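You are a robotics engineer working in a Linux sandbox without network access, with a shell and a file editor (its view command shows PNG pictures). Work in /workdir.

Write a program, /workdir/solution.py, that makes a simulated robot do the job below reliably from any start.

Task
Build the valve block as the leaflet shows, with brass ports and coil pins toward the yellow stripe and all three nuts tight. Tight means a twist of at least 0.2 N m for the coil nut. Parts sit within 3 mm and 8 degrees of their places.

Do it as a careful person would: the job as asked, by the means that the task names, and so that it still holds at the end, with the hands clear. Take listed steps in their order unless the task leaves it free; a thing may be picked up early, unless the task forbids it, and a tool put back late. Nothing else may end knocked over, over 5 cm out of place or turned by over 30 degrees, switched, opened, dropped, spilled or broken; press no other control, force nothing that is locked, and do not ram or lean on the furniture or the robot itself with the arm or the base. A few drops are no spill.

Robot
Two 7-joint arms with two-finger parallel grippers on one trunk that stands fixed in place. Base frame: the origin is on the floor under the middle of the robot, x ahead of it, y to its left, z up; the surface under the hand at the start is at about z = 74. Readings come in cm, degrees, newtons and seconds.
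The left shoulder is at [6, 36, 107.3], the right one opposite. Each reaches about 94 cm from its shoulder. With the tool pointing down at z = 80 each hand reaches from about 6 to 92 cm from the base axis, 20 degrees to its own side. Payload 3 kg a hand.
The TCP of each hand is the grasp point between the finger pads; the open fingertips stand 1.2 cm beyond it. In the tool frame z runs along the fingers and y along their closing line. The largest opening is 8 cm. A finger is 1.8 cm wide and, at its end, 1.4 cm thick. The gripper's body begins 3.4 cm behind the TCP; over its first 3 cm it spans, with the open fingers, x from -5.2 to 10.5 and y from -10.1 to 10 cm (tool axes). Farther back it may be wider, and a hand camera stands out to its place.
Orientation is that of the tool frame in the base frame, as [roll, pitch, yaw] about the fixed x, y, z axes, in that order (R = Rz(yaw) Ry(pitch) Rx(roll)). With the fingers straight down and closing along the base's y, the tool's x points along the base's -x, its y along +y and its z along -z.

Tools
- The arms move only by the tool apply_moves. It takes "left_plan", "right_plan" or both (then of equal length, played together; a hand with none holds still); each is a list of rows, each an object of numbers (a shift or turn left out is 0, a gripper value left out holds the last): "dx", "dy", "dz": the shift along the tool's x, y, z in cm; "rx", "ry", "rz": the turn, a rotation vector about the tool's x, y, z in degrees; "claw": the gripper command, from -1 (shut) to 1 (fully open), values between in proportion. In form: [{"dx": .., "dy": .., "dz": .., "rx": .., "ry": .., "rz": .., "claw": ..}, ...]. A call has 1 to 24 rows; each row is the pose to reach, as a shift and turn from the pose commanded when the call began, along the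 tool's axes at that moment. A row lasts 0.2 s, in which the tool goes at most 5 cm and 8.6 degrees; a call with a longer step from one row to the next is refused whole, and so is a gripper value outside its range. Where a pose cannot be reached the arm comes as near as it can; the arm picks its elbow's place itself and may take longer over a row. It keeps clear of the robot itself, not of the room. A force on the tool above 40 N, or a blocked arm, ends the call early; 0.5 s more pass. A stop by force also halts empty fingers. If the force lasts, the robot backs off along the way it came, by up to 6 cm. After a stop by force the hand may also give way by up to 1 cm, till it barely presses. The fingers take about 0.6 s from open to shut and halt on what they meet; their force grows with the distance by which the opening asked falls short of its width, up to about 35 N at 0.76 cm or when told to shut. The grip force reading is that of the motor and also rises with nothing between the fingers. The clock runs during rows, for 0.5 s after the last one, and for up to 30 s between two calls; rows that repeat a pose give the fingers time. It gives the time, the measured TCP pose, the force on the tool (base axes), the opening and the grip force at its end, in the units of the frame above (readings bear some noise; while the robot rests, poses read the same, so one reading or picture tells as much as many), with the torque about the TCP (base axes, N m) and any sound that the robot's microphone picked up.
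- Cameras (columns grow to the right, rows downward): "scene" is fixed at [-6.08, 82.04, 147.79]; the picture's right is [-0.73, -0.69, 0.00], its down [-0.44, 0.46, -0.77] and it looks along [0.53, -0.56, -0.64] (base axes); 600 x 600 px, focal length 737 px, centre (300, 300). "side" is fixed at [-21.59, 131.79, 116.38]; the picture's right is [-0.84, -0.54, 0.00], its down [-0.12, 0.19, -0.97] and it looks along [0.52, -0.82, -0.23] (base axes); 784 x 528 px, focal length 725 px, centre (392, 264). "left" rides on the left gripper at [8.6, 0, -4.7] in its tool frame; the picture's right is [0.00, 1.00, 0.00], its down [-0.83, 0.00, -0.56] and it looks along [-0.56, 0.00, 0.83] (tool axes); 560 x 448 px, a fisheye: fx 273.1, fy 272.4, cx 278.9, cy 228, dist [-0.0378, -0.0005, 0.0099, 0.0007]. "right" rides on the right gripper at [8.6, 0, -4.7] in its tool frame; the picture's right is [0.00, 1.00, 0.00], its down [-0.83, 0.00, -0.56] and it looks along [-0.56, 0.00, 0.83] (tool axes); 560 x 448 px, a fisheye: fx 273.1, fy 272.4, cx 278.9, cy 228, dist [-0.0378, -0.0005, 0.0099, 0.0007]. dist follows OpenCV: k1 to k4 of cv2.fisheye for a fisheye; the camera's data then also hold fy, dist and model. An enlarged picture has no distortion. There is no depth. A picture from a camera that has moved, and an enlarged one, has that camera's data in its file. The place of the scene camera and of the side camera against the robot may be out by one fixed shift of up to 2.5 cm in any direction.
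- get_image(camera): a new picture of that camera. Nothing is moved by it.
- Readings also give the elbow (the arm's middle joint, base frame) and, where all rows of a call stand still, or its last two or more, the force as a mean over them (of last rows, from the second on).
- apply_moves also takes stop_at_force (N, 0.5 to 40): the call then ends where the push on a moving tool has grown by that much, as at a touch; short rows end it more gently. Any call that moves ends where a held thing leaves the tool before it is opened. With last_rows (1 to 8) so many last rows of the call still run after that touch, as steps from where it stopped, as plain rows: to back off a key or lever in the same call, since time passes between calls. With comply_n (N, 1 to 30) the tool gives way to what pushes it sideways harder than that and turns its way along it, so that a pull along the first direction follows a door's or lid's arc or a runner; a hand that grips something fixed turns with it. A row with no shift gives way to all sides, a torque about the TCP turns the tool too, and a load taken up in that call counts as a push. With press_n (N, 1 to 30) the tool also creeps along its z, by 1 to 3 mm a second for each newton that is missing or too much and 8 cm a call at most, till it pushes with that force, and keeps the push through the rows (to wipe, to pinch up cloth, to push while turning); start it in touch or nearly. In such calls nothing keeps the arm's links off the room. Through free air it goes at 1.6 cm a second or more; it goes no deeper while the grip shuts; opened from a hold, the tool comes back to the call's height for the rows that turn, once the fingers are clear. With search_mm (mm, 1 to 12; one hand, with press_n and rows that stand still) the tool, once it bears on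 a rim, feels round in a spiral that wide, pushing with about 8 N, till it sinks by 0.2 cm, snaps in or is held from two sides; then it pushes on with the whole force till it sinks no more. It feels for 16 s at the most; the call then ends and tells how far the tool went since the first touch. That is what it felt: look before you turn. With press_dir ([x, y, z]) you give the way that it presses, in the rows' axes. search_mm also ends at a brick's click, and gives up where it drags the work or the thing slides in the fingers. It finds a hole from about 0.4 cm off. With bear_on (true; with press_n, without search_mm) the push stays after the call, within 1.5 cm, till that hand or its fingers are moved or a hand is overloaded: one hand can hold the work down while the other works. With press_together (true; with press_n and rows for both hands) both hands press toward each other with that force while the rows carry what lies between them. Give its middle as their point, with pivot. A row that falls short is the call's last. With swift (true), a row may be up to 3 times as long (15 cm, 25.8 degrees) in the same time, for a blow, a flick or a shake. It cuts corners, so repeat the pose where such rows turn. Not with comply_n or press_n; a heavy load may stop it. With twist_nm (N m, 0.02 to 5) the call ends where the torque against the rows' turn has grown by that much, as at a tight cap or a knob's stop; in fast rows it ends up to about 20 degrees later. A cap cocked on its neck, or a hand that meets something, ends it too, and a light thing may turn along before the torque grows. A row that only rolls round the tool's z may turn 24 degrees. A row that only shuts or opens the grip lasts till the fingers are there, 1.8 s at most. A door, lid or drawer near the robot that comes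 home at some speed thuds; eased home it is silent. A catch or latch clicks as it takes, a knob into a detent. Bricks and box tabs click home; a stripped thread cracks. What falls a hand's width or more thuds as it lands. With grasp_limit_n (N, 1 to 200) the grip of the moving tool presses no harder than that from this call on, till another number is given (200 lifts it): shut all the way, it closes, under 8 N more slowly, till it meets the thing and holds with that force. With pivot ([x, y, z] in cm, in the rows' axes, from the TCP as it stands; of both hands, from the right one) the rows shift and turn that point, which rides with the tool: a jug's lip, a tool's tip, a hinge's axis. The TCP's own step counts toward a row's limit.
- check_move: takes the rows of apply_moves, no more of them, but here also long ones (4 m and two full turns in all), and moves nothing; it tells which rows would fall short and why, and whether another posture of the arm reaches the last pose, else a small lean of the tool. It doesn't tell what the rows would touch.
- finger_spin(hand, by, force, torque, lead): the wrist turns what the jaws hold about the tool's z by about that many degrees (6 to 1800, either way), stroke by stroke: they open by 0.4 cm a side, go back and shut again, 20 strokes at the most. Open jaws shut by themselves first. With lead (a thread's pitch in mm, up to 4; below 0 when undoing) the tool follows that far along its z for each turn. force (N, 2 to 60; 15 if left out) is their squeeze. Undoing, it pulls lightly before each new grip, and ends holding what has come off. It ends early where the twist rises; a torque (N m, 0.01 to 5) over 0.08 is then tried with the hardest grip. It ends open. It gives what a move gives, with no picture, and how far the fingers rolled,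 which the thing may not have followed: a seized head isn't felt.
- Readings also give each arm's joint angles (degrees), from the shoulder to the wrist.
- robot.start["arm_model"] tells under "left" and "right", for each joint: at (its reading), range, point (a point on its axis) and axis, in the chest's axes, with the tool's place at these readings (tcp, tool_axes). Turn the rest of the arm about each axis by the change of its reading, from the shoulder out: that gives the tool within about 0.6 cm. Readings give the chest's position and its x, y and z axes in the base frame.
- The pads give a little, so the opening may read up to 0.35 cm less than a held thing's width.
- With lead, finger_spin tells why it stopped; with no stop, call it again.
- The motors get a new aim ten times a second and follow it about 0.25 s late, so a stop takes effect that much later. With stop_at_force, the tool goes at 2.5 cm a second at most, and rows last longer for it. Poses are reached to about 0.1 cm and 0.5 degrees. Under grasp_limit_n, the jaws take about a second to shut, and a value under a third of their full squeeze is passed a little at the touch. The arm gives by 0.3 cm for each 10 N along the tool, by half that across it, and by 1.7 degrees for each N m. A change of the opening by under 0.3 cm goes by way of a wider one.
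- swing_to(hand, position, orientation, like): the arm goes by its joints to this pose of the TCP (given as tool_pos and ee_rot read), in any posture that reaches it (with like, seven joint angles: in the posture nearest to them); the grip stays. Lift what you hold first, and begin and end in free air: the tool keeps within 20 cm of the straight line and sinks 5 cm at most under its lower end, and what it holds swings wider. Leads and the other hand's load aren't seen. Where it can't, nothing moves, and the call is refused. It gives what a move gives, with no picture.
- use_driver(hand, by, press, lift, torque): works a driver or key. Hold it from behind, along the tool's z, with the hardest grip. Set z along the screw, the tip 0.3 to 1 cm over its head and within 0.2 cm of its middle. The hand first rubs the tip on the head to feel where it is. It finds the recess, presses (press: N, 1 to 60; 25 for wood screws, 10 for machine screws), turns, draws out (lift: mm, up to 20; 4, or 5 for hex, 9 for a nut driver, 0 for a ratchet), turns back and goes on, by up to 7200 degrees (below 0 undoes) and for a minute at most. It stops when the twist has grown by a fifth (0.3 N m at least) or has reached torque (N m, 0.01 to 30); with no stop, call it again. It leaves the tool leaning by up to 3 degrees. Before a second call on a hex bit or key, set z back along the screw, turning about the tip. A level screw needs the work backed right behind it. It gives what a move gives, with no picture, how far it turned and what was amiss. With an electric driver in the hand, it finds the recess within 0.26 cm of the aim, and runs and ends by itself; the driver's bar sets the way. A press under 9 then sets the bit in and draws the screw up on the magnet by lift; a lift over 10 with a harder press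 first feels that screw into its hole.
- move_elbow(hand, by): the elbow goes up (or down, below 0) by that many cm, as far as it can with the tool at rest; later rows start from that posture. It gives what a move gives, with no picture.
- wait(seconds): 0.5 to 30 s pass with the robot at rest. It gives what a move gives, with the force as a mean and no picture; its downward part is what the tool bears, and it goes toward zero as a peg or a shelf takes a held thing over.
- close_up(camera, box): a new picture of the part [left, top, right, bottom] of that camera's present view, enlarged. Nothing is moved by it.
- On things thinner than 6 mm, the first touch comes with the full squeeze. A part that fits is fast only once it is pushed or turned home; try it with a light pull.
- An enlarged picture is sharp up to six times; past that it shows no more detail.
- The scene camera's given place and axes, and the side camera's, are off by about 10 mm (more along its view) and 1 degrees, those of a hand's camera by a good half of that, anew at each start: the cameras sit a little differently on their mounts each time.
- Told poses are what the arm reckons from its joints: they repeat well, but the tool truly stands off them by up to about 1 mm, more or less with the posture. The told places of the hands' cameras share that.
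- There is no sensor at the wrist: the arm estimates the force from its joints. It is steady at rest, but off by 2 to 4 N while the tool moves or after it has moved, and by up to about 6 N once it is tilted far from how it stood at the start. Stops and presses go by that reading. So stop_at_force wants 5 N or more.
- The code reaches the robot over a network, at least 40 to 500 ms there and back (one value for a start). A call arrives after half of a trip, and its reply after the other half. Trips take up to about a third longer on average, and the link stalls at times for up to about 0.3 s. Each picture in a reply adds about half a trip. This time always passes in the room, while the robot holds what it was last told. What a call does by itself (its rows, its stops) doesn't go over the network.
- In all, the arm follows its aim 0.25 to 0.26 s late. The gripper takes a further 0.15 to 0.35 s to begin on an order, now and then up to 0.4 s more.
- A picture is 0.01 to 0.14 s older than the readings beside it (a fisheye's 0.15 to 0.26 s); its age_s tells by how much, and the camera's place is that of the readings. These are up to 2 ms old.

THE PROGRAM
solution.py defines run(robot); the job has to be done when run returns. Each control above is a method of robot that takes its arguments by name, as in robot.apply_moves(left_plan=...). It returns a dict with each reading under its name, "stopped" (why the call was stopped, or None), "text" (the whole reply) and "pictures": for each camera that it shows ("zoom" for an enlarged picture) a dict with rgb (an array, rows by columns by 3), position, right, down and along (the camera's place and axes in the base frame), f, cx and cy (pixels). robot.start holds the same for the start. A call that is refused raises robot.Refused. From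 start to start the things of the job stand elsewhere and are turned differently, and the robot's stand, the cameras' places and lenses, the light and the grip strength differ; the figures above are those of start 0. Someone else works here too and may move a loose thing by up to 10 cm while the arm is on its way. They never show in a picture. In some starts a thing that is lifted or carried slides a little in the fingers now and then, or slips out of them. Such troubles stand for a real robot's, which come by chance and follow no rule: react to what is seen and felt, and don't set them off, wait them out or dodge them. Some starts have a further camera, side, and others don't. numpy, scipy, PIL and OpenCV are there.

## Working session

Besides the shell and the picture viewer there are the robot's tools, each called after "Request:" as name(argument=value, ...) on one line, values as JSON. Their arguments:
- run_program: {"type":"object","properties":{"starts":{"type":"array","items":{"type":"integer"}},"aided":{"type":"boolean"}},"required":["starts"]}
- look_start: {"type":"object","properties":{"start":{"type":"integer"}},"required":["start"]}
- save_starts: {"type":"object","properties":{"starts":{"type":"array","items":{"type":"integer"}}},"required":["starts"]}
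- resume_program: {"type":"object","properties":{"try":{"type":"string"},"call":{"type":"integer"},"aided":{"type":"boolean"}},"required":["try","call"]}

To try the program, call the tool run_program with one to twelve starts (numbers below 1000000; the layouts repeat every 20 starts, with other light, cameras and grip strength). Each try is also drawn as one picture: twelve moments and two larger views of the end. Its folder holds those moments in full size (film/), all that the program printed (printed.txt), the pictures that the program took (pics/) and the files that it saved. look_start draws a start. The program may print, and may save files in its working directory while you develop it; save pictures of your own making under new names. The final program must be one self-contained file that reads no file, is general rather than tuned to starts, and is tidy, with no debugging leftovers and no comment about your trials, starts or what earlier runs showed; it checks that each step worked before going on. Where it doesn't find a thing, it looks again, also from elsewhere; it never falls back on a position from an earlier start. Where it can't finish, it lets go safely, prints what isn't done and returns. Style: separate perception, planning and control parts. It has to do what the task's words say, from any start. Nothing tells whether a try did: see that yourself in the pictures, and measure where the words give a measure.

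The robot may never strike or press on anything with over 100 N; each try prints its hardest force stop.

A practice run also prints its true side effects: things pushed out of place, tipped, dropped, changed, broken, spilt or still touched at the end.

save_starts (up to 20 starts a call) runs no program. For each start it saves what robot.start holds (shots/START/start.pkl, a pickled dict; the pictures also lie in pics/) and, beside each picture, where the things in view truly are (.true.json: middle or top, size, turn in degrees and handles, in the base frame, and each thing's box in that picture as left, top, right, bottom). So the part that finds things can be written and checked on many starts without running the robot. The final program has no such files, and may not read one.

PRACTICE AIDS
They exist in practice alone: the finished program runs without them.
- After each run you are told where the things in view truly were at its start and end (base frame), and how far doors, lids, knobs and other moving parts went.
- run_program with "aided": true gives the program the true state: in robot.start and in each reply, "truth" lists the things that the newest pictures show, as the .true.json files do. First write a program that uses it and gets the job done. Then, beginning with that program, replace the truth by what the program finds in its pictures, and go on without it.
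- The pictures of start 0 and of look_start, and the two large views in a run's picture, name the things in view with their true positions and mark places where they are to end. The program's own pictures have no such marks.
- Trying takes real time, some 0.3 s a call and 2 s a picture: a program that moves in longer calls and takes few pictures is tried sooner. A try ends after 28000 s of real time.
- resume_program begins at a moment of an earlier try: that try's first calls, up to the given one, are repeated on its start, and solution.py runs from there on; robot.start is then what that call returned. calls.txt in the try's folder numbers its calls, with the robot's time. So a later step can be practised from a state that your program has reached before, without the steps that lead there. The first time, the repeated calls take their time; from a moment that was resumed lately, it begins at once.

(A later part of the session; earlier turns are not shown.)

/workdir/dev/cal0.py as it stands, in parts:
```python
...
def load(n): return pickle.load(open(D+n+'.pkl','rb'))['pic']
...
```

```bash
mkdir -p /workdir/src; cd /workdir/src; cat > a_geo.py <<'EOF'
"""Builds the valve block of the leaflet: seal plates, bodies, coils, then tight nuts.

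Lengths are in cm, angles in degrees, poses are 4 x 4 matrices in the base frame.
A part's own frame lies on its underside, on the axis of its bore; its ports or pins
point along -y, as the manifold's yellow stripe does.
"""
import itertools
from collections import namedtuple

import cv2
import numpy as np
from numpy.linalg import inv, norm
from scipy.optimize import least_squares
from scipy.spatial.transform import Rotation

# ======================================================================================
# Geometry and the shapes of the things
# ======================================================================================

TABLE = 74.0
BLOCK_TOP = 2.8
POST_TOP = 9.0
REST_HEIGHT = 1.4
STATIONS = (-5.5, 0.0, 5.5)
POST_Y = 1.0
LAYERS = ("plate", "body", "coil", "nut")
SEAT = {"plate": 2.8, "body": 3.2, "coil": 5.4, "nut": 8.2}
THREAD_PITCH = 0.15
LEAFLET_WIDTH, LEAFLET_LENGTH, LEAFLET_LEAN = 42.0, 29.7, 28.0
BODY_COLOURS = ("blue", "red", "yellow")
UP = np.array([0.0, 0.0, 1.0])


class Failure(Exception):
    """A step did not work."""


def shift(x=0.0, y=0.0, z=0.0):
    pose = np.eye(4)
    pose[:3, 3] = x, y, z
    return pose


def turn(axis, degrees):
    i, j = {"x": (1, 2), "y": (2, 0), "z": (0, 1)}[axis]
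    pose = np.eye(4)
    pose[i, i] = pose[j, j] = np.cos(np.radians(degrees))
    pose[j, i] = np.sin(np.radians(degrees))
    pose[i, j] = -pose[j, i]
    return pose


def to_pose(vector):
    """The pose of a shift and a rotation vector."""
    pose = shift(*vector[:3])
    pose[:3, :3] = cv2.Rodrigues(np.radians(np.asarray(vector[3:], float)))[0]
    return pose


def to_vector(pose):
    return np.r_[pose[:3, 3], Rotation.from_matrix(pose[:3, :3]).as_rotvec(degrees=True)]


def moved(pose, points):
    return np.asarray(points, float) @ pose[:3, :3].T + pose[:3, 3]


def raised(pose, height):
    return shift(z=height) @ pose


def wrapped(degrees):
    return (degrees + 180.0) % 360.0 - 180.0


def heading(vector):
    return np.degrees(np.arctan2(vector[1], vector[0]))


def gap(a, b):
    """Distance and angle between two poses."""
    vector = to_vector(inv(a) @ b)
    return norm(vector[:3]), norm(vector[3:])


def near(a, b, distance, angle):
    return bool(np.all(np.array(gap(a, b)) <= (distance, angle)))


def hand_pose(position, yaw, pitch=0.0):
    """Fingers down; at yaw 0 the camera is on the robot's side, and pitch lifts it."""
    return shift(*position) @ turn("z", yaw) @ turn("y", 180.0 + pitch)


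def station_pose(station, height):
    return shift(STATIONS[station], POST_Y, height)


def corners(low, high):
    return np.array(list(itertools.product(*zip(low, high))), float)


def slab(low, high, corner=0.0, fillet=0.0):
    """Surface points of a box with rounded upright edges and rounded level edges."""
    low, high = np.array(low, float), np.array(high, float)
    if not corner:
        return corners(low, high)
    middle, inner = (low + high) / 2, (high - low) / 2 - (corner, corner, fillet)
    around, up = np.meshgrid(np.linspace(0, np.pi / 2, 5), np.linspace(0, np.pi / 2, 4 if fillet else 1))
    radius = corner - fillet + fillet * np.cos(up)
    octant = np.stack([radius * np.cos(around), radius * np.sin(around), fillet * np.sin(up)], -1)
    return np.concatenate([middle + sign * (inner + octant.reshape(-1, 3))
                           for sign in corners((-1, -1, -1), (1, 1, 1))])


def ring(centre, diameter, axis=2):
    angle = np.linspace(0, 2 * np.pi, 32, endpoint=False)
    circle = np.c_[np.cos(angle), np.sin(angle), 0 * angle] * diameter / 2
    return np.roll(circle, axis + 1, axis=1) + centre


Solid = namedtuple("Solid", "points colour weight marks", defaults=(1.0, ()))
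Mark = namedtuple("Mark", "points colour weight normal", defaults=(1.0, UP))


def plate_solids():
    holes = [((0, 0), 1.3), ((0, -2.9), 0.7), ((-0.65, -1.6), 0.42), ((0.65, -1.6), 0.42)]
    return [Solid(slab((-1.4, -4, 0), (1.4, 2, 0.4), 0.35), "green",
                  marks=[Mark(ring((*at, 0.4), size), "hole") for at, size in holes])]


def body_solids(colour):
    marks = [Mark(ring((0, 0, 2.2), 1.3), None),
             Mark(corners((-0.55, -3.55, 2.2), (0.55, -2.45, 2.2)), "white"),
             Mark(ring((0, 0, 0), 1.3), None, normal=-UP)]
    return [Solid(slab((-1.4, -4, 0), (1.4, 2, 2.2), 0.25, 0.25), colour, marks=marks),
            Solid(corners((-1.2, 1.75, 2.2), (1.2, 1.95, 2.4)), colour, 0.0),
            Solid(np.r_[ring((0, -4, 1.1), 1.2, 1), ring((0, -4.65, 1.1), 1.0, 1)], "yellow", 0.0),
            Solid(np.r_[ring((0, -4.65, 1.1), 0.9, 1), ring((0, -4.8, 1.1), 0.9, 1)], "blue", 0.0)]


def coil_solids():
    marks = [Mark(ring((0, 0, 2.8), 2.1), "grey", 2.0), Mark(ring((0, 0, 2.8), 1.3), "black"),
             Mark(ring((0, 0, 0), 1.3), "black", normal=-UP)]
    return [Solid(slab((-1.4, -1.6, 0), (1.4, 1.6, 2.8), 0.35, 0.35), "black", marks=marks),
            Solid(corners((-1.1, -1.9, 0.3), (1.1, -1.6, 2.5)), "white", 0.0),
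            Solid(corners((-0.7, -2.8, 0.6), (0.7, -1.9, 1.9)), None, 0.0)]


def nut_solids():
    marks = [Mark(ring((0, 0, 1.5), 1.07), None, 2.0), Mark(ring((0, 0, 0), 1.07), None, 2.0, -UP)]
    return [Solid(np.r_[ring((0, 0, 0), 2.55), ring((0, 0, 1.4), 2.55), ring((0, 0, 1.5), 2.5)],
                  "yellow", marks=marks)]


def block_solids():
    marks = [Mark(ring((x + side, -0.6, BLOCK_TOP), 0.48), "black", 3.0)
             for x in STATIONS for side in (-0.65, 0.65)]
    marks.append(Mark(corners((-8.3, -3.2, 1.6), (8.3, -3.2, 2.3)), "yellow", 0.0, np.array([0, -1.0, 0])))
    return [Solid(slab((-8.5, -3.2, 0), (8.5, 3.2, BLOCK_TOP), 0.15, 0.15), "grey", marks=marks),
            Solid(np.r_[ring((8.5, 0, 1.4), 1.7, 0), ring((10.4, 0, 1.4), 1.1, 0)], "yellow", 0.0),
            Solid(np.r_[ring((-8.5, 0, 1.4), 1.6, 0), ring((-9.4, 0, 1.4), 1.2, 0)], None, 0.0)]


def post_solids(station, covered):
    """What shows of a station's post and dowel when they are covered up to that height."""
    x, solids = STATIONS[station], []
    if covered < 3.9:
        solids.append(Solid(np.r_[ring((x, -1.9, covered), 0.6), ring((x, -1.9, 3.9), 0.6)], None, 0.0))
    if covered < POST_TOP:
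        top = ring((x, POST_Y, POST_TOP), 0.8)
        rings = [ring((x, POST_Y, z), size) for z, size in ((covered, 1.2), (8.0, 1.2)) if covered < 8]
        rings += [ring((x, POST_Y, covered), 1.0), ring((x, POST_Y, POST_TOP - 0.1), 1.0), top]
        solids.append(Solid(np.concatenate(rings), None, 0.5, [Mark(top, None)]))
    return solids


def solids_at(pose, solids):
    return [solid._replace(points=moved(pose, solid.points),
                           marks=[mark._replace(points=moved(pose, mark.points),
                                                normal=pose[:3, :3] @ mark.normal) for mark in solid.marks])
            for solid in solids]


Kind = namedtuple("Kind", "name layer colour solids low high")
KINDS = {kind.name: kind for kind in [
    Kind("seal plate", "plate", "green", plate_solids(), (-1.4, -4, 0), (1.4, 2, 0.4)),
    *[Kind(colour + " body", "body", colour, body_solids(colour), (-1.4, -4.8, 0), (1.4, 2, 2.4))
      for colour in BODY_COLOURS],
    Kind("coil", "coil", "black", coil_solids(), (-1.4, -2.8, 0), (1.4, 1.6, 2.8)),
    Kind("nut", "nut", "yellow", nut_solids(), (-1.3, -1.3, 0), (1.3, 1.3, 1.5)),
    Kind("manifold", None, "grey", block_solids(), (-8.5, -3.2, 0), (8.5, 3.2, BLOCK_TOP))]}

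Box = namedtuple("Box", "pose half radius", defaults=(0.0,))


def box(low, high, pose=np.eye(4)):
    low, high = np.array(low, float), np.array(high, float)
    return Box(pose @ shift(*(low + high) / 2), abs(high - low) / 2)


def hand_boxes(opening, pose=np.eye(4)):
    """The hand in its tool frame: fingers, body, side box, wrist, camera and its stalk."""
    pad = opening / 2
    camera = pose @ shift(8.6, 0, -4.7) @ turn("y", -34)
    fingers = [box((-0.9, side * inner, top), (0.9, side * outer, tip), pose) for side in (-1, 1)
               for inner, outer, top, tip in ((pad, pad + 1.45, -0.9, 1.2), (pad + 0.8, pad + 2.2, -1.9, -0.9),
                                              (pad + 0.8, pad + 3.0, -3.4, -1.9))]
    return fingers + [box((-2.1, -10.1, -6.5), (2.1, 10.1, -3.43), pose),
                      box((-3.1, -10.4, -17.5), (3.1, 10.4, -6.5), pose),
                      box((-5.2, -1.9, -10), (-2.1, 1.9, -4.53), pose),
                      box((-4.6, -4.6, -29), (4.6, 4.6, -10.5), pose),
                      box((-1.45, -1.45, -1.45), (1.45, 1.45, 1.45), camera),
                      box((-7.5, -0.7, -0.6), (-1.45, 0.7, 0.6), camera)]
EOF
cd ..; cat dev/cal0.py | head -60; python3 -c "
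import numpy as np; print(np.load('dev/cal0.npy'))"; ls runs/003_start0 runs/004_start0 runs/006_start0; cat shots/0/pics/000_left.true.json | head -c 900
```

```text
import numpy as np,pickle,cv2,sys
from scipy.spatial.transform import Rotation as Rot
from scipy.optimize import least_squares
np.set_printoptions(precision=3,suppress=True,linewidth=150)
D='runs/003_start0/'
def load(n): return pickle.load(open(D+n+'.pkl','rb'))['pic']
def camRC(p,e):
    R=np.c_[p['right'],p['down'],p['along']]; U,_,V=np.linalg.svd(R); R=U@V
    return R@Rot.from_rotvec(e[3:6]).as_matrix(), p['position']+R@e[:3]
def proj(p,X,e):
    R,C=camRC(p,e); Y=(np.atleast_2d(X)-C)@R
    return Y[:,:2]/Y[:,2:]*p['f']+[p['cx'],p['cy']]
def back(p,u,z,e):
    R,C=camRC(p,e); u=np.atleast_2d(u); d=np.c_[(u-[p['cx'],p['cy']])/p['f'],np.ones(len(u))]@R.T
    return C+d*((z-C[2])/d[:,2])[:,None]
def dots(p):
    g=cv2.GaussianBlur(p['rgb'].astype(np.float32).mean(2),(0,0),1)
    bg=cv2.medianBlur(g.astype(np.uint8),41).astype(np.float32)
    m=(g<0.55*bg).astype(np.uint8); n,l,st,c=cv2.connectedComponentsWithStats(m); out=[]
    for i in range(1,n):
        if st[i,4]<15: continue
        yy,xx=np.nonzero(l==i); W=back(p,np.c_[xx,yy],77,np.zeros(6)); ev=np.sqrt(np.linalg.eigvalsh(np.cov(W[:,:2].T)))*2
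        if .16<ev[0] and ev[1]<.25: out.append((c[i],W.mean(0),ev))
    return out
def model(g): return np.array([[sx*g[0]+dx*g[1],0,0] for sx in(-1,0,1) for dx in(-1,1)])
def world(m,X): return X@Rot.from_euler('z',m[3],degrees=True).as_matrix().T+m[:3]
if __name__=='__main__':
    obs=[]
    for i in (0,1,2,4,5,6,7):
        p=load(f'm{i}'); d=dots(p); W=np.array([x[1] for x in d]); print(i,W[:,:2].ravel(),np.mean([x[2] for x in d],0))
        X=world(np.array([46.9,8.35,77,-176]),model([5.3,.63])); 
        best=None
        for w in W:
            for x in X:
                s=w-x
                if np.linalg.norm(s)>1.1: continue
                dd=np.linalg.norm(W[:,None]-(X+s)[None],axis=2); k=(dd.min(1)<.3).sum()
                if best is None or k>best[0]: best=(k,dd)
        for j in range(len(W)):
            if best[1][j].min()<.3: obs.append((p,best[1][j].argmin(),d[j][0],i))
    def res(v):
        X=world(v[6:10],model(v[10:12]))
        return np.concatenate([(proj(p,X[k],v[:6])[0]-u)/p['f']*np.linalg.norm(X[k]-p['position']) for p,k,u,i in obs])
    r=least_squares(res,np.r_[np.zeros(6),46.9,8.3,77,-176,5.3,.63]); print(r.x,np.degrees(r.x[3:6]),len(obs),r.fun.std())
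    print(np.sqrt(np.diag(np.linalg.inv(r.jac.T@r.jac)))*r.fun.std())
    for i in range(8): print(i,r.fun.reshape(-1,2)[[o[3]==i for o in obs]].T.ravel())
    np.save('dev/cal0.npy',r.x)
[ 3.71181293e-01 -1.95521839e-01 -6.60877945e-01 -4.31817849e-03
  1.97064216e-03 -4.80376445e-05  4.72076484e+01  8.51957807e+00
  7.68680459e+01 -1.76253984e+02  5.49471485e+00  6.49348501e-01]
runs/003_start0:
body0.pkl
body0.png
body1.pkl
body1.png
body2.pkl
body2.png
calls.txt
coil0.pkl
coil0.png
coil1.pkl
coil1.png
coil2.pkl
coil2.png
coil3.pkl
coil3.png
film
film.png
hand0.pkl
hand0.png
hand1.pkl
hand1.png
hand2.pkl
hand2.png
hand3.pkl
hand3.png
hand_side.pkl
hand_side.png
m0.pkl
m0.png
m1.pkl
m1.png
m2.pkl
m2.png
m3.pkl
m3.png
m4.pkl
m4.png
m5.pkl
m5.png
m6.pkl
m6.png
m7.pkl
m7.png
nut0.pkl
nut0.png
nut1.pkl
nut1.png
pics
plate0.pkl
plate0.png
plate1.pkl
plate1.png
plate2.pkl
plate2.png
post0.pkl
post0.png
post1.pkl
post1.png
printed.txt
solution.py

runs/004_start0:
body_done.pkl
body_done.png
body_held.pkl
body_held.png
body_hover.pkl
body_hover.png
calls.txt
coil_done.pkl
coil_done.png
coil_held.pkl
coil_held.png
coil_hover.pkl
coil_hover.png
film
film.png
nut.pkl
nut.png
pics
plate_done.pkl
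plate_done.png
plate_held.pkl
plate_held.png
plate_hover.pkl
plate_hover.png
printed.txt
solution.py

runs/006_start0:
calls.txt
film
film.png
nut_held.pkl
nut_held.png
nut_hover.pkl
nut_hover.png
nut_on.pkl
nut_on.png
nut_spin0.pkl
nut_spin0.png
nut_spin1.pkl
nut_spin1.png
nut_spin2.pkl
nut_spin2.png
nut_spin3.pkl
nut_spin3.png
nut_spin4.pkl
nut_spin4.png
pics
printed.txt
solution.py
{"time_s": 0.0, "things": [{"name": "valve manifold", "centre": [46.7, 7.9, 78.5], "size": [19.8, 6.4, 9.0], "yaw": -176.0, "tilt": 0, "foot_top_z": [74.0, 83.0], "box": [76, -27, 207, 126]}, {"name": "seal plate", "centre": [45.9, 47.8, 75.6], "size": [2.8, 6.0, 0.4], "yaw": -105.0, "tilt": 0, "foot_top_z": [75.4, 75.8], "box": [402, 19, 450, 71]}, {"name": "valve body", "centre": [54.1, 37.5, 75.2], "size": [2.8, 6.8, 2.4], "yaw": 178.0, "tilt": 0, "foot_top_z": [74.0, 76.4], "box": [332, 72, 384, 98]}, {"name": "solenoid coil", "centre": [55.1, 21.7, 75.4], "size": [2.8, 4.4, 2.8], "yaw": -62.0, "tilt": 0, "foot_top_z": [74.0, 76.8], "box": [230, 73, 263, 107]}, {"name": "seal plate", "centre": [44.3, 41.8, 75.6], "size": [2.8, 6.0, 0.4], "yaw": -105.0, "tilt": 0, "foot_top_z": [75.4, 75.8], "box": [367, 2, 415, 52]}, {"name": "valve body", "centre": [43.5, 62.4, 75.2], "size": [2.8, 
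```

```bash
cd /workdir/src; cat > c_kin.py <<'EOF'


# ======================================================================================
# Planning
# ======================================================================================

TRAVEL_HEIGHT = TABLE + 14.0


def surface_points(boxes, spacing):
    points = []
    for item in boxes:
        axes = [np.linspace(-1, 1, int(np.ceil(2 * half / spacing)) + 1) for half in item.half]
        grid = np.stack(np.meshgrid(*axes), -1).reshape(-1, 3)
        points.append(moved(item.pose, grid[abs(grid).max(1) == 1] * item.half))
    return np.concatenate(points)


@functools.cache
def hand_points(opening):
    boxes = hand_boxes(opening)
    fine, coarse = surface_points(boxes, 0.8), surface_points(boxes, 2.5)
    return np.r_[fine[fine[:, 2] > -7.5], coarse[coarse[:, 2] <= -7.5]]


def clearance(points, obstacles, most=10.0):
    """The least distance from the points to the obstacles, counted up to `most`."""
    low, high = points.min(0), points.max(0)
    for item in obstacles:
        centre = item.pose[:3, 3]
        if norm(centre - np.clip(centre, low, high)) - norm(item.half) - item.radius < most:
            outside = np.maximum(abs((points - centre) @ item.pose[:3, :3]) - item.half, 0)
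            most = min(most, np.sqrt(np.einsum("ij,ij->i", outside, outside).min()) - item.radius)
    return most


def hand_clearance(pose, opening, obstacles):
    return clearance(moved(pose, hand_points(round(opening, 1))), obstacles)


def lowest_point(pose, opening):
    return moved(pose, hand_points(round(opening, 1)))[:, 2].min()


class Chain:
    """The kinematics of one arm."""

    LINK_RADIUS = 8.0

    def __init__(self, start, side):
        model = start["arm_model"][side]
        chest = shift(*start["chest position"])
        chest[:3, :3] = np.transpose(start["chest axes"])
        self.outward = 1.0 if side == "left" else -1.0
        self.zero = np.array(model["at"])
        self.low, self.high = np.transpose(model["range"])
        self.points = moved(chest, model["point"])
        self.axes = np.array(model["axis"]) @ chest[:3, :3].T
        self.tool = chest @ shift(*model["tcp"])
        self.tool[:3, :3] = Rotation.from_matrix(chest[:3, :3] @ np.transpose(model["tool_axes"])).as_matrix()
        self.shoulder = self.points[0]

    def forward(self, joints):
        """The tool's pose, and a point and the axis of each joint."""
        pose, points, axes = np.eye(4), [], []
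        for point, axis, angle in zip(self.points, self.axes, np.radians(joints - self.zero)):
            points.append(pose[:3, :3] @ point + pose[:3, 3])
            axes.append(pose[:3, :3] @ axis)
            pose[:3, :3] = pose[:3, :3] @ cv2.Rodrigues(axis * angle)[0]
            pose[:3, 3] = points[-1] - pose[:3, :3] @ point
        return pose @ self.tool, np.array(points), np.array(axes)

    def solve(self, goal, joints, elbow_up=False):
        """The joint angles nearest to `joints` that give the pose, or None."""
        weights = np.array([1, 1, 0.1 if elbow_up else 1, 1, 1, 1, 1])
        for _ in range(30):
            pose, points, axes = self.forward(joints)
            twist = cv2.Rodrigues(goal[:3, :3] @ pose[:3, :3].T)[0].ravel()
            error = np.r_[(goal[:3, 3] - pose[:3, 3]) / 40, twist]
            if norm(error) < 2e-3:
                return joints
            jacobian = np.c_[np.cross(axes, pose[:3, 3] - points) / 40, axes].T * weights
            step = weights * (jacobian.T @ np.linalg.solve(jacobian @ jacobian.T + 1e-4 * np.eye(6), error))
            joints = joints + np.degrees(step) / max(1.0, abs(step).max() / 0.5)
        return None

    def slack(self, joints):
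        """How many degrees a posture keeps from its limits and from a stretched elbow."""
        if joints is None:
            return -np.inf
        return min((joints - self.low).min(), (self.high - joints).min(), joints[3] - 34)

    def posture(self, pose):
        """The elbow-up posture for a pose, or None where it is not within easy reach."""
        offset = pose[:3, 3] - self.shoulder
        roll = self.outward * self.describe(pose)[5] - 45
        if norm(offset - 21 * pose[:3, 2]) > 80 or not self.low[6] - 10 < roll < self.high[6] + 10:
            return None
        seed = np.array([-self.outward * heading(offset), 30, 0, 110, 0, 40, roll])
        joints = self.solve(pose, seed, elbow_up=True)
        return joints if self.slack(joints) > 6 else None

    def forearm(self, joints):
        points = self.forward(joints)[1]
        return np.linspace(points[3], points[4], 7)

    def describe(self, pose):
        """Position, lean and the wrist's roll from the middle of its range."""
        axis = np.cross(-UP, pose[:3, 2])
        lean = axis / max(norm(axis), 1e-9) * np.degrees(np.arctan2(norm(axis), -pose[2, 2]))
        yaw = heading(-to_pose(np.r_[0, 0, 0, -lean])[:3, :3] @ pose[:3, 0])
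        roll = wrapped(yaw - heading(pose[:3, 3] - self.shoulder) + 45 * self.outward)
        return np.r_[pose[:3, 3], lean[:2], roll]

    def compose(self, values):
        yaw = values[5] + heading(values[:3] - self.shoulder) - 45 * self.outward
        return to_pose(np.r_[values[:5], 0]) @ hand_pose((0, 0, 0), yaw)

    def line(self, start, goal, step=4.5):
        """Poses along a straight line, with the wrist rolling the way that it is able to."""
        a, b = self.describe(start), self.describe(goal)
        count = max(1, int(np.ceil(norm(b[:3] - a[:3]) / step)))
        while True:
            poses = [self.compose(values) for values in np.linspace(a, b, count + 1)]
            largest = max(gap(p, q)[1] for p, q in zip(poses, poses[1:]))
            if largest <= 8.2:
                return poses[1:]
            count = int(np.ceil(count * largest / 8.0))


def plan_route(chain, joints, start, goal, opening, obstacles):
    """Poses that lead up, across and down to the goal, clear of the obstacles."""
    margin = min(2.0, *(hand_clearance(pose, opening, obstacles) - 0.3 for pose in (start, goal)))

    def over(pose, height, back):
        return shift(-back, 0, max(0.0, height - pose[2, 3])) @ pose

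    def free(poses):
        if any(hand_clearance(pose, opening, obstacles) < margin for pose in poses):
            return False
        posture, least = joints, min(2.0, chain.slack(joints) - 1)
        for pose in poses:
            posture = chain.solve(pose, posture)
            if chain.slack(posture) < least or clearance(chain.forearm(posture), obstacles) < chain.LINK_RADIUS:
                return False
        return True

    detours = itertools.product((0, 8, 18), (0, 10, 22), (0, 10, 22))
    for lift, back_start, back_goal in sorted(detours, key=sum):
        height = TRAVEL_HEIGHT + lift
        stops = [start, over(start, height, 0), over(start, height, back_start),
                 over(goal, height, back_goal), over(goal, height, 0), goal]
        poses = [pose for a, b in zip(stops, stops[1:]) if not near(a, b, 1e-3, 1e-3) for pose in chain.line(a, b)]
        if free(poses):
            return poses or [goal]
    raise Failure("no clear way for the arm")
EOF
cat > e_ctl.py <<'EOF'


# ======================================================================================
# Control
# ======================================================================================

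OPEN, SHUT = 4.2, 0.0


class Arm:
    """One arm with its gripper and camera."""

    def __init__(self, robot, side, readings):
        self.robot, self.side, self.readings = robot, side, readings
        self.chain = Chain(robot.start, side)
        self.aim = self.pose
        self.camera = HandCamera(robot, side, lambda: self.pose)

    def reading(self, name):
        return np.array(self.readings[f"{self.side}_{name}"], float)

    @property
    def pose(self):
        pose = shift(*self.reading("tool_pos"))
        pose[:3, :3] = Rotation.from_euler("xyz", self.reading("ee_rot"), degrees=True).as_matrix()
        return pose

    @property
    def joints(self):
        return self.reading("joint angles")

    @property
    def width(self):
        return float(self.reading("width"))

    def note(self, reply):
        """Takes in a reply and tells why the call was stopped, if it was."""
        self.readings.update(reply)
        if reply["stopped"] or not near(self.aim, self.pose, 0.8, 2.0):
            self.aim = self.pose
            return reply["stopped"] or "the arm fell short"
        return None

    def follow(self, poses, opening=None, **options):
        for first in range(0, len(poses), 20):
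            batch = poses[first:first + 20]
            rows = [dict(zip(("dx", "dy", "dz", "rx", "ry", "rz"), to_vector(inv(self.aim) @ pose).tolist()))
                    for pose in batch]
            if opening is not None:
                rows[0]["claw"] = opening / 4 - 1
            reply = self.robot.apply_moves(**{self.side + "_plan": rows}, **options)
            self.aim = batch[-1]
            stopped = self.note(reply)
            if stopped:
                return stopped
        return None

    def slide(self, goal, step=4.5, **options):
        return self.follow(self.chain.line(self.aim, goal, step), **options)

    def grip(self, opening):
        self.follow([self.aim], opening)

    def boxes(self):
        """The room that this arm takes up."""
        links = [Box(shift(*point), np.zeros(3), Chain.LINK_RADIUS) for point in self.chain.forearm(self.joints)]
        return hand_boxes(self.width, self.pose) + links
EOF
sed -i 's/^import itertools/import functools\nimport itertools/' a_geo.py
cat > ../dev/collect.py <<'EOF'

import pickle
def fish(c,X):
    X=np.atleast_2d(X); r=np.hypot(X[:,0],X[:,1])+1e-12; t=np.arctan2(r,X[:,2]); k=c['dist']
    td=t*(1+k[0]*t**2+k[1]*t**4+k[2]*t**6+k[3]*t**8)
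    return np.c_[c['cx']+c['f']*td*X[:,0]/r, c['cy']+c['fy']*td*X[:,1]/r]
class HandCamera:
    def __init__(s,robot,side,pose):
        s.c=c=robot.start['pictures'][side]; T=shift(*c['position']); T[:3,:3]=np.c_[c['right'],c['down'],c['along']]; s.mount=inv(pose())@T
def true_pose(t):
    off={'seal plate':(0,1,0),'valve body':(0,1.4,0),'solenoid coil':(0,.6,0),'valve manifold':(-.5,0,0)}.get(t['name'],(0,0,0))
    return shift(*t['centre'][:2],t['foot_top_z'][0])@turn('z',t['yaw'])@shift(*off)
def run(robot):
    rd=dict(robot.start); A={s:Arm(robot,s,rd) for s in('left','right')}; D=[]; K=[]; truth={}
    def upd(rep):
        for t in rep['truth']: truth[t['name'],round(t['centre'][0]),round(t['centre'][1])]=t
    upd(robot.start)
    def obst(a):
        o=[]
        for t in truth.values():
            s=np.array(t['size'])
            if t['name']=='leaflet': o.append(box((-21,0,0),(21,3,30),true_pose(t)@shift(0,-9.65,0)@turn('x',-28)))
            else: o.append(Box(shift(*t['centre'])@turn('z',t['yaw']),s/2))
        return o+A['left' if a.side=='right' else 'right'].boxes()
    def go(a,T,op=OPEN):
        try: P=plan_route(a.chain,a.joints,a.aim,T,op,obst(a))
        except Failure: print('noroute',a.side,a.chain.describe(T).round()); return False
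        q=q0=a.joints
        for p in P: q=a.chain.solve(p,q)
        st=a.follow(P,op); K.append((a.side,q0,P,q,a.joints))
        if st: print('STOP',a.side,st,a.joints)
        return not st
    def snap(a,tag,P=None,rad=6,t=None):
        if P is None: rep=robot.get_image(camera=a.side); pic=rep['pictures'][a.side]; upd(rep)
        else:
            X=moved(inv(a.pose@a.camera.mount),P); c=a.camera.c; u=fish(c,X)[0]; r=c['f']*np.arctan(rad/norm(X))
            bx=[int(max(0,u[0]-r)),int(max(0,u[1]-r)),int(min(560,u[0]+r)),int(min(448,u[1]+r))]
            rep=robot.close_up(camera=a.side,box=bx); pic=rep['pictures']['zoom']; pic['box']=bx
        D.append(dict(tag=tag,side=a.side,pic=pic,tool=a.pose,width=a.width,truth=rep['truth'],t=t))
    L,R=A['left'],A['right']
    go(R,hand_pose((40,-30,108),0,15),0); go(L,hand_pose((40,48,108),0,15),0); snap(R,'wide'); snap(L,'wide')
    go(R,hand_pose((50,-8,108),0,15),0); snap(R,'wide'); go(R,hand_pose((40,-30,108),0,15))
    go(L,hand_pose((50,20,108),0,15),0); snap(L,'wide')
    M=[t for t in truth.values() if t['name']=='valve manifold'][0]; c=moved(true_pose(M),(0,0,3))
    for a in (L,R):
        az=heading(c-a.chain.shoulder)
        for roll,pitch,dist in ((0,30,22),(-100,10,19),(100,10,19),(30,-5,22)):
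            T=hand_pose((0,0,0),az-45*a.chain.outward+roll,pitch); C=T@a.camera.mount
            T=shift(*(c-dist*C[:3,2]-C[:3,3]))@T
            T=raised(T,max(0,TABLE+11-lowest_point(T,OPEN)))
            if a.chain.posture(T) is not None and hand_clearance(T,OPEN,obst(a))>1.5 and go(a,T): snap(a,'cal',c,11,M)
        seen=set()
        for t in list(truth.values()):
            n=t['name']
            if n in (('seal plate','valve body') if a is L else ('solenoid coil','coil nut')) and (n=='valve body' or n not in seen):
                for f in np.random.permutation([90,-90]):
                    T=hand_pose(np.r_[t['centre'][:2],82],t['yaw']+f)
                    if a.chain.posture(T) is not None and hand_clearance(T,OPEN,obst(a))>1.5 and go(a,T):
                        snap(a,n,t['centre'],6,t); seen.add(n); break
        go(a,hand_pose((40,48 if a is L else -30,108),0,15))
    pickle.dump(dict(D=D,K=K,truth=list(truth.values()),start=robot.start),open('data.pkl','wb'))
    print(len(D),'max q err',np.max([abs(k[3]-k[4]).max() for k in K]).round(),'elbow',min(R.chain.forward(k[4])[1][3][1] for k in K if k[0]=='right').round())
EOF
cd ..; cat src/a_geo.py src/c_kin.py src/e_ctl.py dev/collect.py > solution.py
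```

```text
(no output)
```

Request:
run_program(starts=[21,25], aided=true)

```text
start 21: the program crashed; ended at 6 s after 4 calls; force stops 0; side effects: none; picture: runs/014_start21/film.png
truly, at the start (base frame, cm): valve manifold middle [42.2, 18.6, 78.5], turned -39.0 degrees; seal plate middle [48.3, 45.2, 75.6], turned -111.0 degrees; valve body middle [55.5, 37.2, 75.2], turned -174.0 degrees; solenoid coil middle [38.2, -15.1, 75.4], turned 124.0 degrees; seal plate middle [46.0, 39.4, 75.6], turned -111.0 degrees; valve body middle [51.8, 55.2, 75.2], turned 27.0 degrees; solenoid coil middle [28.3, -5.5, 75.4], turned 178.0 degrees; seal plate middle [43.8, 33.6, 75.6], turned -111.0 degrees; valve body middle [58.7, 19.6, 75.2], turned 82.0 degrees; solenoid coil middle [63.9, -26.1, 75.4], turned -126.0 degrees; coil nut middle [59.7, 12.0, 74.7], turned 73.0 degrees; coil nut middle [44.0, 6.4, 74.7], turned -151.0 degrees; coil nut middle [38.7, 5.1, 74.7], turned 12.0 degrees; leaflet middle [78.7, 22.4, 87.3], turned -90.0 degrees; seal rest middle [46.0, 39.4, 74.7], turned -111.0 degrees
truly, at the end (base frame, cm): valve manifold middle [42.2, 18.6, 78.5], turned -39.0 degrees; seal plate middle [48.3, 45.2, 75.6], turned -111.0 degrees; valve body middle [55.5, 37.2, 75.2], turned -174.0 degrees; solenoid coil middle [38.2, -15.1, 75.4], turned 124.0 degrees; seal plate middle [46.0, 39.4, 75.6], turned -111.0 degrees; valve body middle [51.8, 55.2, 75.2], turned 27.0 degrees; solenoid coil middle [28.3, -5.5, 75.4], turned 178.0 degrees; seal plate middle [43.8, 33.6, 75.6], turned -111.0 degrees; valve body middle [58.7, 19.6, 75.2], turned 82.0 degrees; solenoid coil middle [63.9, -26.1, 75.4], turned -126.0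 degrees; coil nut middle [59.7, 12.0, 74.7], turned 73.0 degrees; coil nut middle [44.0, 6.4, 74.7], turned -151.0 degrees; coil nut middle [38.7, 5.1, 74.7], turned 12.0 degrees; seal rest middle [46.0, 39.4, 74.7], turned -111.0 degrees; blue plug middle [34.0, 69.5, 74.7], turned -90.0 degrees; blue air hose middle [46.0, 72.5, 74.3]
Traceback (most recent call last):
  File "solution.py", line 480, in run
    go(R,hand_pose((50,-8,108),0,15),0); snap(R,'wide'); go(R,hand_pose((40,-30,108),0,15))
    ~~^^^^^^^^^^^^^^^^^^^^^^^^^^^^^^^^^
  File "solution.py", line 464, in go
    try: P=plan_route(a.chain,a.joints,a.aim,T,op,obst(a))
                                                  ~~~~^^^
  File "solution.py", line 459, in obst
    s=np.array(t['size'])
               ~^^^^^^^^
KeyError: 'size'

start 25: the program ran to its end; ended at 81 s after 44 calls; force stops 0; side effects: none; picture: runs/014_start25/film.png
truly, at the start (base frame, cm): valve manifold middle [54.5, 8.5, 78.5], turned -46.0 degrees; seal plate middle [53.5, 44.6, 75.6], turned -99.0 degrees; valve body middle [69.2, 14.1, 75.2], turned -51.0 degrees; solenoid coil middle [71.3, 1.1, 75.4], turned 86.0 degrees; seal plate middle [52.6, 38.5, 75.6], turned -99.0 degrees; valve body middle [43.2, 27.3, 75.2], turned -46.0 degrees; solenoid coil middle [52.1, -9.7, 75.4], turned -71.0 degrees; seal plate middle [51.6, 32.4, 75.6], turned -99.0 degrees; valve body middle [64.1, 30.4, 75.2], turned 98.0 degrees; solenoid coil middle [48.3, -23.1, 75.4], turned -5.0 degrees; coil nut middle [65.1, -26.9, 74.7], turned 89.0 degrees; coil nut middle [70.6, 7.0, 74.7], turned 122.0 degrees; coil nut middle [39.4, 5.0, 74.7], turned 137.0 degrees; seal rest middle [52.6, 38.5, 74.7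], turned -99.0 degrees; leaflet middle [88.6, 18.0, 87.3], turned -86.0 degrees
truly, at the end (base frame, cm): valve manifold middle [54.5, 8.5, 78.5], turned -46.0 degrees; seal plate middle [53.5, 44.6, 75.6], turned -99.0 degrees; valve body middle [69.2, 14.1, 75.2], turned -51.0 degrees; solenoid coil middle [71.3, 1.1, 75.4], turned 86.0 degrees; seal plate middle [52.6, 38.5, 75.6], turned -99.0 degrees; valve body middle [43.2, 27.3, 75.2], turned -46.0 degrees; solenoid coil middle [52.1, -9.7, 75.4], turned -71.0 degrees; seal plate middle [51.6, 32.4, 75.6], turned -99.0 degrees; valve body middle [64.1, 30.4, 75.2], turned 98.0 degrees; solenoid coil middle [48.3, -23.1, 75.4], turned -5.0 degrees; coil nut middle [65.1, -26.9, 74.7], turned 89.0 degrees; coil nut middle [70.6, 7.0, 74.7], turned 122.0 degrees; coil nut middle [39.4, 5.0, 74.7], turned 137.0 degrees; seal rest middle [52.6, 38.5, 74.7], turned -99.0 degrees; blue plug middle [44.1, 69.5, 74.7], turned -90.0 degrees; blue plug middle [44.1, 75.5, 74.7], turned -90.0 degrees
18 max q err 3.0 elbow -36.0
```

```bash
cd /workdir; ls runs; python3 -c "
import pickle,numpy as np,glob
np.set_printoptions(precision=0,suppress=True,linewidth=200)
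d=pickle.load(open(glob.glob('runs/*_start21/data.pkl')[0],'rb'))
for k in d['K']: print(k[0],k[2][-1][:3,3],k[3],k[4])
"
```

```text
002_start0
003_start0
004_start0
005_start0
006_start0
007_start0
008_start0
009_start0
010_start0
011_start13
012_start0
013_start0
014_start21
014_start25Traceback (most recent call last):
  File "<string>", line 4, in <module>
    d=pickle.load(open(glob.glob('runs/*_start21/data.pkl')[0],'rb'))
                       ~~~~~~~~~~~~~~~~~~~~~~~~~~~~~~~~~~~~^^^
IndexError: list index out of range
```

```bash
cd /workdir; sed -i "s/for t in rep\['truth'\]: truth\[/for t in [t for t in rep['truth'] if 'size' in t and 'yaw' in t]: truth[/" dev/collect.py; cat src/a_geo.py src/c_kin.py src/e_ctl.py dev/collect.py > solution.py
```

```text
(no output)
```

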